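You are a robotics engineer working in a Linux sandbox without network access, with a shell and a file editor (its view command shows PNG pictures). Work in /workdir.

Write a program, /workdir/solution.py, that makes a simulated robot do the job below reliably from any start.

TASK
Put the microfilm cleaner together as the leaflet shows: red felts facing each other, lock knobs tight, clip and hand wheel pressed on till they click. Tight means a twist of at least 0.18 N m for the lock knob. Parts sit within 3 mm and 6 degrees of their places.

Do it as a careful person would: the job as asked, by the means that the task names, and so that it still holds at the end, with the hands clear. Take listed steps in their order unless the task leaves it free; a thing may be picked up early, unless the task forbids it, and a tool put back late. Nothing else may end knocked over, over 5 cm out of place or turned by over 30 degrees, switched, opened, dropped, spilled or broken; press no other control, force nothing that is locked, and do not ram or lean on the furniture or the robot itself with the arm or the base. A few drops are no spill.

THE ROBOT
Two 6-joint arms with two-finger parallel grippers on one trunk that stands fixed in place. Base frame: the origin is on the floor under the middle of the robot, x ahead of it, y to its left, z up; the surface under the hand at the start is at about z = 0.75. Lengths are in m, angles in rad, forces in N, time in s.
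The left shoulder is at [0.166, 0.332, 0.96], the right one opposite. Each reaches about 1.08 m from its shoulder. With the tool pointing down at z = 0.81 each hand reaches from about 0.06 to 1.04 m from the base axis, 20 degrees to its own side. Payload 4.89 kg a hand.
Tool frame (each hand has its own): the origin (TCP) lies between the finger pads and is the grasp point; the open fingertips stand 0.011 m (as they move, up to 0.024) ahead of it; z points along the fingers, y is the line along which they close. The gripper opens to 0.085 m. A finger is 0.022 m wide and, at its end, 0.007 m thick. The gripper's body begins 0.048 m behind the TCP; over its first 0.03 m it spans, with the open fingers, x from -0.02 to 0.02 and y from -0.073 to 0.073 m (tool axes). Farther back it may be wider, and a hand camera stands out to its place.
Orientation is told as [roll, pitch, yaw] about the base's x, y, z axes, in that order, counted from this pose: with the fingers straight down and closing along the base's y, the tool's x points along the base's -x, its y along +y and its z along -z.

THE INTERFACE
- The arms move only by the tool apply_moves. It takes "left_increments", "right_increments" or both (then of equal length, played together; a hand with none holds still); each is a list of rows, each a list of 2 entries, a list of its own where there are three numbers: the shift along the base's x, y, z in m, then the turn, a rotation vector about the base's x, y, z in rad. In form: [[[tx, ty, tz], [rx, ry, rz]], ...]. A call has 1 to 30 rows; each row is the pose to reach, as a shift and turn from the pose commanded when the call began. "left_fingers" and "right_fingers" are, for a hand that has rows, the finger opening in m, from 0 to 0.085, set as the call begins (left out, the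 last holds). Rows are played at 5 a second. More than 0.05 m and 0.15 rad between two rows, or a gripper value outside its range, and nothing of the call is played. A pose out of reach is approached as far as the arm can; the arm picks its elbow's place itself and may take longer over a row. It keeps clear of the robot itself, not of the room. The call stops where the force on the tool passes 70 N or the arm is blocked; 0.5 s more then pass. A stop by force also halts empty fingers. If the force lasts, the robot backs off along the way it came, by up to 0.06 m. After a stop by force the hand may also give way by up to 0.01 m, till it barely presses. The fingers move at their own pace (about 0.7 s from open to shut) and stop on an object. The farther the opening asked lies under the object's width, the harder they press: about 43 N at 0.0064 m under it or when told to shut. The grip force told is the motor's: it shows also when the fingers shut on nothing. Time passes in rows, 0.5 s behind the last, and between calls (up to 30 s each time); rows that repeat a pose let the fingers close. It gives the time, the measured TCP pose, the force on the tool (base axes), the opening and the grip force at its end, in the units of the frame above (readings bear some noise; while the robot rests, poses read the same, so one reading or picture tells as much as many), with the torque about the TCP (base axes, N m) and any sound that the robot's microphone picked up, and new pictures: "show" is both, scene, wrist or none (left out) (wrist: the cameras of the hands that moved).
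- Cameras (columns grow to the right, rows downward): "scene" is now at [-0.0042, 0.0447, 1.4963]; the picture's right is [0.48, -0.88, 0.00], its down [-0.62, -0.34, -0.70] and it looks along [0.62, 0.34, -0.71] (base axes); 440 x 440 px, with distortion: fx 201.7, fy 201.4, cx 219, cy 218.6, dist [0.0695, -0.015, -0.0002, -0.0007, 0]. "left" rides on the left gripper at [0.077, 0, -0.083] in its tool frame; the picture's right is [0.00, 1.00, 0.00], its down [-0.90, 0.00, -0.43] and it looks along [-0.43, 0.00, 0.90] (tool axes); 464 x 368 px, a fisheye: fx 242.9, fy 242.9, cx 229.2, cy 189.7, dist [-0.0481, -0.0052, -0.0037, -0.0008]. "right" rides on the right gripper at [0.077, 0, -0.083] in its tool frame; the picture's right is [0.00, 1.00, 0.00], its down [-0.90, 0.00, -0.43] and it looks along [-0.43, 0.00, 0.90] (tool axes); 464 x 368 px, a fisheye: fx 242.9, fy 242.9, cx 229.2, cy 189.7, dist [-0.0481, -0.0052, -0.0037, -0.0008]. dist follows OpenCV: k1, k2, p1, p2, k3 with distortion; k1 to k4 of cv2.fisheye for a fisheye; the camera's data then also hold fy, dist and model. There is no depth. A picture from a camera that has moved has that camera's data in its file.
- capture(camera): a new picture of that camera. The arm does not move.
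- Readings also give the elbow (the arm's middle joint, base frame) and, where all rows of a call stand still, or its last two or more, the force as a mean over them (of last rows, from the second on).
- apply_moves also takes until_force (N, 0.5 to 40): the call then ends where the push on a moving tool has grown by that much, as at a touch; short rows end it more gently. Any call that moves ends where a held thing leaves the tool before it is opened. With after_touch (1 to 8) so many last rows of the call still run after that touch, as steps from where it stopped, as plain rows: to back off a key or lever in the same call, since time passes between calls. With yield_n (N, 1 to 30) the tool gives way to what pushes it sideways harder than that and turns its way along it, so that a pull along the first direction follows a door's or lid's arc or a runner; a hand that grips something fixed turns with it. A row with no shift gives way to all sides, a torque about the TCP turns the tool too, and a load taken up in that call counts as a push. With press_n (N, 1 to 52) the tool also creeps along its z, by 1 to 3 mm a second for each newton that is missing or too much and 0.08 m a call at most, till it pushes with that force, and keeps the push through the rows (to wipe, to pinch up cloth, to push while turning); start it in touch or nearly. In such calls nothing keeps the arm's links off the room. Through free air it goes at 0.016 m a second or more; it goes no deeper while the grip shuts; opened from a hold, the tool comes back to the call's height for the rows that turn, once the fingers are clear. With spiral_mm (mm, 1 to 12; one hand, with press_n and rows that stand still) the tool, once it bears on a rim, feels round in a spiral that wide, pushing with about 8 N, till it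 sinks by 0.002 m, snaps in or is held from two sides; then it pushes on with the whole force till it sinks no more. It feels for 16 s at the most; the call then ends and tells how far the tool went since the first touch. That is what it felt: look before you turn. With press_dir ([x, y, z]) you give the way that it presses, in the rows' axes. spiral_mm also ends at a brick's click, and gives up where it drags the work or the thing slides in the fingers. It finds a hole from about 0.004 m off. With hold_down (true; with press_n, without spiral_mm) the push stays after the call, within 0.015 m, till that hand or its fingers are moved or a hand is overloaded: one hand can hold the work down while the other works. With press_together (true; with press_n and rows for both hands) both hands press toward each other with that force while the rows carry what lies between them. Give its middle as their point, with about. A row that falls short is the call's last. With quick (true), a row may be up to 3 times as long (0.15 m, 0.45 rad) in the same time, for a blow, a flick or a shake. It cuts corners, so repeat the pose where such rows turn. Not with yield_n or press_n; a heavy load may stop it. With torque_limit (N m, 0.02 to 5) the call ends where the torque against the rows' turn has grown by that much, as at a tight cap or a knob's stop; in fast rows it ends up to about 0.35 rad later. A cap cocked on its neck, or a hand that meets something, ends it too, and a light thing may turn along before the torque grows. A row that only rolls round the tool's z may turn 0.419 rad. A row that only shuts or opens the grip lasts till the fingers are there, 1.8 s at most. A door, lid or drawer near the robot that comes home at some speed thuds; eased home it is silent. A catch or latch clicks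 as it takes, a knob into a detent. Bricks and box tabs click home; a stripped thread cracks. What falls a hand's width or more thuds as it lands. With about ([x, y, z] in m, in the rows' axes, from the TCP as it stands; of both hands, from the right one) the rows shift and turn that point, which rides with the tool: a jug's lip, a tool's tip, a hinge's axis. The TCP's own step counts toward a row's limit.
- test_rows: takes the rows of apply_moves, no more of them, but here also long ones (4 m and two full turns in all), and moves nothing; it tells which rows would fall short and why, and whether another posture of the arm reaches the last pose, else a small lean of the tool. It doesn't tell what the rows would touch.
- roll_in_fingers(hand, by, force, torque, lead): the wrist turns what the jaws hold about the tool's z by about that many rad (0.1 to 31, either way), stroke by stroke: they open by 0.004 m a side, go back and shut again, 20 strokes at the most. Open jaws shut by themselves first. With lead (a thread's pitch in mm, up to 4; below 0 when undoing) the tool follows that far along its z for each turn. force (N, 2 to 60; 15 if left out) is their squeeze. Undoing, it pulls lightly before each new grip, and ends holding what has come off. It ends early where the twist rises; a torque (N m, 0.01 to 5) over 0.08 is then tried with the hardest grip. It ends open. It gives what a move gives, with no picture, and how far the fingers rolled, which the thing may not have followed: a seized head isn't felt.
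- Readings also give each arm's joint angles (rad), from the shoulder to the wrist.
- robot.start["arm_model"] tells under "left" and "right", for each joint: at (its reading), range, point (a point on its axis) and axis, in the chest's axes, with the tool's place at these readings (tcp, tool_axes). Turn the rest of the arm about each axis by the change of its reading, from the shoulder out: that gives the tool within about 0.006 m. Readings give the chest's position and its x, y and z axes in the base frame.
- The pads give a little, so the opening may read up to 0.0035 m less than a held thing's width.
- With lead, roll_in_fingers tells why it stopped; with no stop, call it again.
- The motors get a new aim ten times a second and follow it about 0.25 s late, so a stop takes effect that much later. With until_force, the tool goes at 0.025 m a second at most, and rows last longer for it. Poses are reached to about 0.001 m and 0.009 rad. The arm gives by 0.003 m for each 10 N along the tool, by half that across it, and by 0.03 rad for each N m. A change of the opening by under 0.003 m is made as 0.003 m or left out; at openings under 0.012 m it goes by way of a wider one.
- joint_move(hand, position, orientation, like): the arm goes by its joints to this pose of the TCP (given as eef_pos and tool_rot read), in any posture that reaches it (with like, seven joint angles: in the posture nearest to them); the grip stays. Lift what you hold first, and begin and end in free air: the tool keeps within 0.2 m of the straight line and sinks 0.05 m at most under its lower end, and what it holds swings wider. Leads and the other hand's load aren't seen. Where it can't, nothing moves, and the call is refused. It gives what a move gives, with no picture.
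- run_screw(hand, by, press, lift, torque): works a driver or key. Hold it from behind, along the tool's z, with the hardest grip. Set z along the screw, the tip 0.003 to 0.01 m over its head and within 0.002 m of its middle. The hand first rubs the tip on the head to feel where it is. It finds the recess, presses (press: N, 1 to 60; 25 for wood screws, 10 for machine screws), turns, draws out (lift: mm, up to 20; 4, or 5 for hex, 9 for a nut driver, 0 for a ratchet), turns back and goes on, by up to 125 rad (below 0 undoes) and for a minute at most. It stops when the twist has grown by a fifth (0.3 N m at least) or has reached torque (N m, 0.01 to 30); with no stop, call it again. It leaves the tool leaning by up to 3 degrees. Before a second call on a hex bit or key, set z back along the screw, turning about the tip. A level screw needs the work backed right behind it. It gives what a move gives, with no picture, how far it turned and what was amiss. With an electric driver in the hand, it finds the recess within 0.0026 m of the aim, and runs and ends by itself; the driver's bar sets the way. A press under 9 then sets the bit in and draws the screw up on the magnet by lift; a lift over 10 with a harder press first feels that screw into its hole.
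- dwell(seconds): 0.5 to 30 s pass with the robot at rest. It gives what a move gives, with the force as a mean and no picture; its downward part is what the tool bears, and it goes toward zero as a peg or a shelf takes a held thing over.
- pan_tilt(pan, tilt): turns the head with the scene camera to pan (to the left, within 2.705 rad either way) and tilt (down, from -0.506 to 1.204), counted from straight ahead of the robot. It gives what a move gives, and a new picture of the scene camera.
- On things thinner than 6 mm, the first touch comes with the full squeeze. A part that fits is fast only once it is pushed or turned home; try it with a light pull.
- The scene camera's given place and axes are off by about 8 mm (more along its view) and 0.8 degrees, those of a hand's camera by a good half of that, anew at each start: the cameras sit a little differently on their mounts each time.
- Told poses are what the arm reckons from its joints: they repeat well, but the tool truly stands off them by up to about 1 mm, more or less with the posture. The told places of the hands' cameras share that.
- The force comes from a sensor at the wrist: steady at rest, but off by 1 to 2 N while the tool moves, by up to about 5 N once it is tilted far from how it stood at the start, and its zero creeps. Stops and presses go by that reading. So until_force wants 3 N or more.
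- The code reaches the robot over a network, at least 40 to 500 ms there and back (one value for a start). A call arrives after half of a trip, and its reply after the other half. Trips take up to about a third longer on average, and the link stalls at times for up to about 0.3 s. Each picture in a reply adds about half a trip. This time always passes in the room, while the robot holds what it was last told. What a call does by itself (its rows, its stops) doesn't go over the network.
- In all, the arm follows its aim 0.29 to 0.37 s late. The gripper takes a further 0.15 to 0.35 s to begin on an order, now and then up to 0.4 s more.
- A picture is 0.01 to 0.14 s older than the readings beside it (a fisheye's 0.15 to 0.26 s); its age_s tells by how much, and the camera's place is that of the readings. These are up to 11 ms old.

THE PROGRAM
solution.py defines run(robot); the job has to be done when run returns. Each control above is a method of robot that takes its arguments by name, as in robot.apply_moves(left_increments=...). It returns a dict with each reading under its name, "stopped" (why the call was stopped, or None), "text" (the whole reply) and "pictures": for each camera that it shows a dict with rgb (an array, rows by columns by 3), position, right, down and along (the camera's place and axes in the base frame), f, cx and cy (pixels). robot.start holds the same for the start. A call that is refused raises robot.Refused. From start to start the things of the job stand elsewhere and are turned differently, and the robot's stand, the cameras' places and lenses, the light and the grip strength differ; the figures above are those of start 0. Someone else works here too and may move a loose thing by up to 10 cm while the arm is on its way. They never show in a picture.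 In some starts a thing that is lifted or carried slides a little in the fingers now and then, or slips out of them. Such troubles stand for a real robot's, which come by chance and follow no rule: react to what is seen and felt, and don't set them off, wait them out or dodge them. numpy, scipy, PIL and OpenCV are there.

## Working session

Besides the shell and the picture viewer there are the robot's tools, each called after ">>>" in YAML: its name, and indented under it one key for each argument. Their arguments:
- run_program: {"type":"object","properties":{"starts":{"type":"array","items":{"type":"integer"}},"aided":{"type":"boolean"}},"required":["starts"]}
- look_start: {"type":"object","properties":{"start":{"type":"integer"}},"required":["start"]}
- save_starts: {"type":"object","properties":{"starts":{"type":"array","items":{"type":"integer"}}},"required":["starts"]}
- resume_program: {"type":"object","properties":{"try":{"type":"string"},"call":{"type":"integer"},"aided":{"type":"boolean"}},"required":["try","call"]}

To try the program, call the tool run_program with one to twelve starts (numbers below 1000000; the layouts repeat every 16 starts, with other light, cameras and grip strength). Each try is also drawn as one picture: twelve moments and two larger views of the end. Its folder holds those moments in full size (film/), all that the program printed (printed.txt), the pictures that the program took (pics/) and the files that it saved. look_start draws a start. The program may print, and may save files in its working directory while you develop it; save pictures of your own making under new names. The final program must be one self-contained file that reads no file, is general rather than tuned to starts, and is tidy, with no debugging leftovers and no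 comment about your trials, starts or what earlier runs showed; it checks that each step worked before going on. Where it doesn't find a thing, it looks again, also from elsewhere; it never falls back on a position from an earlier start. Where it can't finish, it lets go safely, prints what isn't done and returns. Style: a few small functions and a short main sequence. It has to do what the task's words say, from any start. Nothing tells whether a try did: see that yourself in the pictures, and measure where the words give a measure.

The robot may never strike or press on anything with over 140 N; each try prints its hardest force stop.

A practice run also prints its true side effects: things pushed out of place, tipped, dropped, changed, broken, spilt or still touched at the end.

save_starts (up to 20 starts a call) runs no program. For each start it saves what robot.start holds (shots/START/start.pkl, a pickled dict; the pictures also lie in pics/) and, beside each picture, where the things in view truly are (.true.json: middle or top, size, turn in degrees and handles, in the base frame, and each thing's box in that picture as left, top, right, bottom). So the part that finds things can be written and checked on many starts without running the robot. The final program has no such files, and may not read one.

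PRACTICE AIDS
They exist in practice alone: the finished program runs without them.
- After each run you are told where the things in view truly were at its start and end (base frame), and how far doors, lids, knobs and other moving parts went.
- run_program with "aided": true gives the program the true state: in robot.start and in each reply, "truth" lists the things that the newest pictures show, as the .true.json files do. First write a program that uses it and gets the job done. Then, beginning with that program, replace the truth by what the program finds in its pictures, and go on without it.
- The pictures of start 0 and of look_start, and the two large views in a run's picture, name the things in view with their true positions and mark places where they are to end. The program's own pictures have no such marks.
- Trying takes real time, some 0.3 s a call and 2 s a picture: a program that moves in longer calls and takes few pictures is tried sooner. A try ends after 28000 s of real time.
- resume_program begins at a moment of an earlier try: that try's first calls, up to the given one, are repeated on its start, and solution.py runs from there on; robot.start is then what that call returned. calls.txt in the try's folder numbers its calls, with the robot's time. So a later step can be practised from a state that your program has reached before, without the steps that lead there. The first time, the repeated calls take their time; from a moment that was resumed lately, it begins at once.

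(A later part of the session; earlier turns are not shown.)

>>> resume_program:
  try: "039_start4007"
  call: 597
  aided: true

```text
start 4007: the program ran to its end; ended at 1118 s after 1 calls; force stops 0; side effects: none; picture: runs/040_start4007/film.png
truly, at the start (base frame, m): film platter middle [0.855, 0.694, 0.769], turned -21.0 degrees; film platter middle [0.62, 0.011, 0.769], turned 60.0 degrees; film roll middle [0.421, -0.074, 0.767], turned 25.0 degrees; empty core middle [0.865, 0.555, 0.767], turned 2.0 degrees; guide roller middle [0.72, 0.722, 0.77], turned 38.0 degrees; dust roller middle [0.673, 0.63, 0.769], turned -43.0 degrees; felt pad block middle [0.682, -0.194, 0.77], turned 112.0 degrees; felt pad block middle [0.512, -0.06, 0.77], turned -63.0 degrees; lock knob middle [0.458, 0.551, 0.759], turned 134.0 degrees; lock knob middle [0.847, -0.087, 0.759], turned 161.0 degrees; pad clip middle [0.377, 0.497, 0.756], turned 78.0 degrees; hand wheel middle [0.769, -0.043, 0.77], turned -129.0 degrees; cleaner deck middle [0.61, 0.3, 0.79], turned -90.0 degrees; leaflet middle [0.819, 0.282, 0.883], turned -90.0 degrees
truly, at the end (base frame, m): film platter middle [0.643, 0.215, 0.802], turned -90.0 degrees; film platter middle [0.642, 0.385, 0.802], turned 89.0 degrees; film roll middle [0.642, 0.385, 0.803], turned 78.0 degrees; empty core middle [0.643, 0.215, 0.803], turned 116.0 degrees; guide roller middle [0.556, 0.23, 0.803], turned -108.0 degrees; dust roller middle [0.556, 0.41, 0.802], turned -78.0 degrees; felt pad block middle [0.545, 0.305, 0.8], turned -90.0 degrees; felt pad block middle [0.566, 0.305, 0.8], turned 90.0 degrees; lock knob middle [0.643, 0.385, 0.831], turned -138.0 degrees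; lock knob middle [0.643, 0.215, 0.831], turned -85.0 degrees; pad clip middle [0.556, 0.305, 0.827], turned 90.0 degrees; hand wheel middle [0.556, 0.174, 0.803], turned -90.0 degrees; cleaner deck middle [0.61, 0.3, 0.79], turned -90.0 degrees; leaflet middle [0.819, 0.282, 0.883], turned -90.0 degrees
truly, parts that move: lamp three post turns from -25 (shut) to 25 (open) degrees: 0 at the start, 0 to 0 on the way, 0 at the end; lamp three shade turns from -50 (shut) to 50 (open) degrees: 0 at the start, 0 to 0 on the way, 0 at the end
[('film platter', 0), ('film platter', 0), ('film roll', 0), ('empty core', 0), ('guide roller', 0), ('dust roller', 0), ('felt pad block', 0), ('felt pad block', 0), ('lock knob', 0), ('lock knob', 0), ('pad clip', 0), ('hand wheel', 0), ('cleaner deck', 0), ('leaflet', 0)]
```

>>> resume_program:
  try: "039_start4010"
  call: 372
  aided: true

```text
start 4010: the program ran to its end; ended at 685 s after 1 calls; force stops 0; side effects: none; picture: runs/041_start4010/film.png
truly, at the start (base frame, m): film platter middle [0.699, 0.678, 0.769], turned -90.0 degrees; film platter middle [0.665, 0.075, 0.769], turned -102.0 degrees; film roll middle [0.544, -0.069, 0.767], turned 133.0 degrees; empty core middle [0.544, 0.795, 0.767], turned 69.0 degrees; guide roller middle [0.661, 0.801, 0.77], turned 178.0 degrees; dust roller middle [0.428, 0.656, 0.769], turned 175.0 degrees; felt pad block middle [0.621, -0.016, 0.77], turned 104.0 degrees; felt pad block middle [0.76, 0.105, 0.77], turned -148.0 degrees; lock knob middle [0.792, 0.745, 0.759], turned 52.0 degrees; lock knob middle [0.83, 0.064, 0.759], turned -73.0 degrees; pad clip middle [0.575, 0.921, 0.756], turned 13.0 degrees; hand wheel middle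 [0.42, 0.261, 0.77], turned 45.0 degrees; cleaner deck middle [0.61, 0.4, 0.79], turned -90.0 degrees
truly, at the end (base frame, m): film platter middle [0.643, 0.485, 0.802], turned -89.0 degrees; film platter middle [0.643, 0.315, 0.802], turned -89.0 degrees; film roll middle [0.643, 0.485, 0.803], turned -81.0 degrees; empty core middle [0.643, 0.315, 0.803], turned 13.0 degrees; guide roller middle [0.556, 0.33, 0.803], turned -175.0 degrees; dust roller middle [0.556, 0.51, 0.802], turned 96.0 degrees; felt pad block middle [0.546, 0.405, 0.8], turned -90.0 degrees; felt pad block middle [0.566, 0.405, 0.8], turned 90.0 degrees; lock knob middle [0.643, 0.485, 0.831], turned 146.0 degrees; lock knob middle [0.643, 0.315, 0.831], turned 49.0 degrees; pad clip middle [0.556, 0.405, 0.827], turned 90.0 degrees; hand wheel middle [0.556, 0.274, 0.803], turned -89.0 degrees; cleaner deck middle [0.61, 0.4, 0.79], turned -90.0 degrees; leaflet middle [0.829, 0.4, 0.883], turned -90.0 degrees
truly, parts that move: lamp three post turns from -25 (shut) to 25 (open) degrees: 0 at the start, 0 to 0 on the way, 0 at the end; lamp three shade turns from -50 (shut) to 50 (open) degrees: 0 at the start, 0 to 0 on the way, 0 at the end
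[('film platter', 0), ('film platter', 0), ('film roll', 0), ('empty core', 0), ('guide roller', 0), ('dust roller', 0), ('felt pad block', 0), ('felt pad block', 0), ('lock knob', 0), ('lock knob', 0), ('pad clip', 0), ('hand wheel', 0), ('cleaner deck', 0), ('leaflet', 0)]
```

>>> resume_program:
  try: "039_start4005"
  call: 435
  aided: true

```text
start 4005: the program ran to its end; ended at 829 s after 1 calls; force stops 0; side effects: none; picture: runs/042_start4005/film.png
truly, at the start (base frame, m): film platter middle [0.797, 0.687, 0.769], turned -82.0 degrees; film platter middle [0.706, 0.149, 0.769], turned -62.0 degrees; film roll middle [0.604, -0.009, 0.767], turned -56.0 degrees; empty core middle [0.918, 0.694, 0.767], turned -29.0 degrees; guide roller middle [0.882, 0.78, 0.77], turned 110.0 degrees; dust roller middle [0.615, 0.64, 0.769], turned 58.0 degrees; felt pad block middle [0.756, 0.024, 0.77], turned -17.0 degrees; felt pad block middle [0.869, 0.035, 0.77], turned 85.0 degrees; lock knob middle [0.777, 0.877, 0.759], turned -149.0 degrees; lock knob middle [0.467, 0.21, 0.759], turned -160.0 degrees; pad clip middle [0.68, 0.789, 0.756], turned -21.0 degrees; hand wheel middle [0.831, -0.033, 0.77], turned 111.0 degrees; cleaner deck middle [0.66, 0.4, 0.79], turned -90.0 degrees
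truly, at the end (base frame, m): film platter middle [0.692, 0.485, 0.802], turned -91.0 degrees; film platter middle [0.692, 0.315, 0.802], turned -90.0 degrees; film roll middle [0.692, 0.485, 0.803], turned -8.0 degrees; empty core middle [0.692, 0.314, 0.803], turned 97.0 degrees; guide roller middle [0.606, 0.33, 0.803], turned 150.0 degrees; dust roller middle [0.606, 0.509, 0.802], turned 39.0 degrees; felt pad block middle [0.616, 0.404, 0.8], turned 90.0 degrees; felt pad block middle [0.594, 0.405, 0.8], turned -90.0 degrees; lock knob middle [0.692, 0.315, 0.831], turned -81.0 degrees; lock knob middle [0.692, 0.485, 0.831], turned 51.0 degrees; pad clip middle [0.605, 0.405, 0.827], turned 90.0 degrees; hand wheel middle [0.605, 0.274, 0.803], turned -88.0 degrees; cleaner deck middle [0.659, 0.4, 0.79], turned -90.0 degrees; leaflet middle [0.879, 0.4, 0.883], turned -90.0 degrees
truly, parts that move: lamp three post turns from -25 (shut) to 25 (open) degrees: 0 at the start, 0 to 0 on the way, 0 at the end; lamp three shade turns from -50 (shut) to 50 (open) degrees: 0 at the start, 0 to 0 on the way, 0 at the end
[('film platter', 0), ('film platter', 0), ('film roll', 0), ('empty core', 0), ('guide roller', 0), ('dust roller', 0), ('felt pad block', 0), ('felt pad block', 0), ('lock knob', 0), ('lock knob', 0), ('pad clip', 0), ('hand wheel', 0), ('cleaner deck', 0), ('leaflet', 0)]
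```

```bash
cd /workdir; cp final_039.py solution.py; diff solution.py runs/039_start4011/solution.py && echo restored
```

```text
restored
```

```bash
cd /workdir; cmp solution.py runs/039_start4011/solution.py && echo "solution.py is the tested file"; python3 -m py_compile solution.py && echo compiles; grep -c "left the tool\|slipped out" runs/039_*/printed.txt; cat runs/039_*/printed.txt | sed 's/.*: the held thing.*/left tool/; s/^[^:]*: //' | sort | uniq -c
```

```text
solution.py is the tested file
compiles
runs/039_start4000/printed.txt:0
runs/039_start4001/printed.txt:0
runs/039_start4002/printed.txt:0
runs/039_start4003/printed.txt:1
runs/039_start4004/printed.txt:2
runs/039_start4005/printed.txt:3
runs/039_start4006/printed.txt:0
runs/039_start4007/printed.txt:2
runs/039_start4008/printed.txt:0
runs/039_start4009/printed.txt:0
runs/039_start4010/printed.txt:3
runs/039_start4011/printed.txt:1
     12 The cleaner is put together.
      9 left tool
      3 the part has shifted in the fingers
      3 the part is no longer where it was seen
      3 the part slipped out of the fingers
      1 there is no clear way for the hand
```

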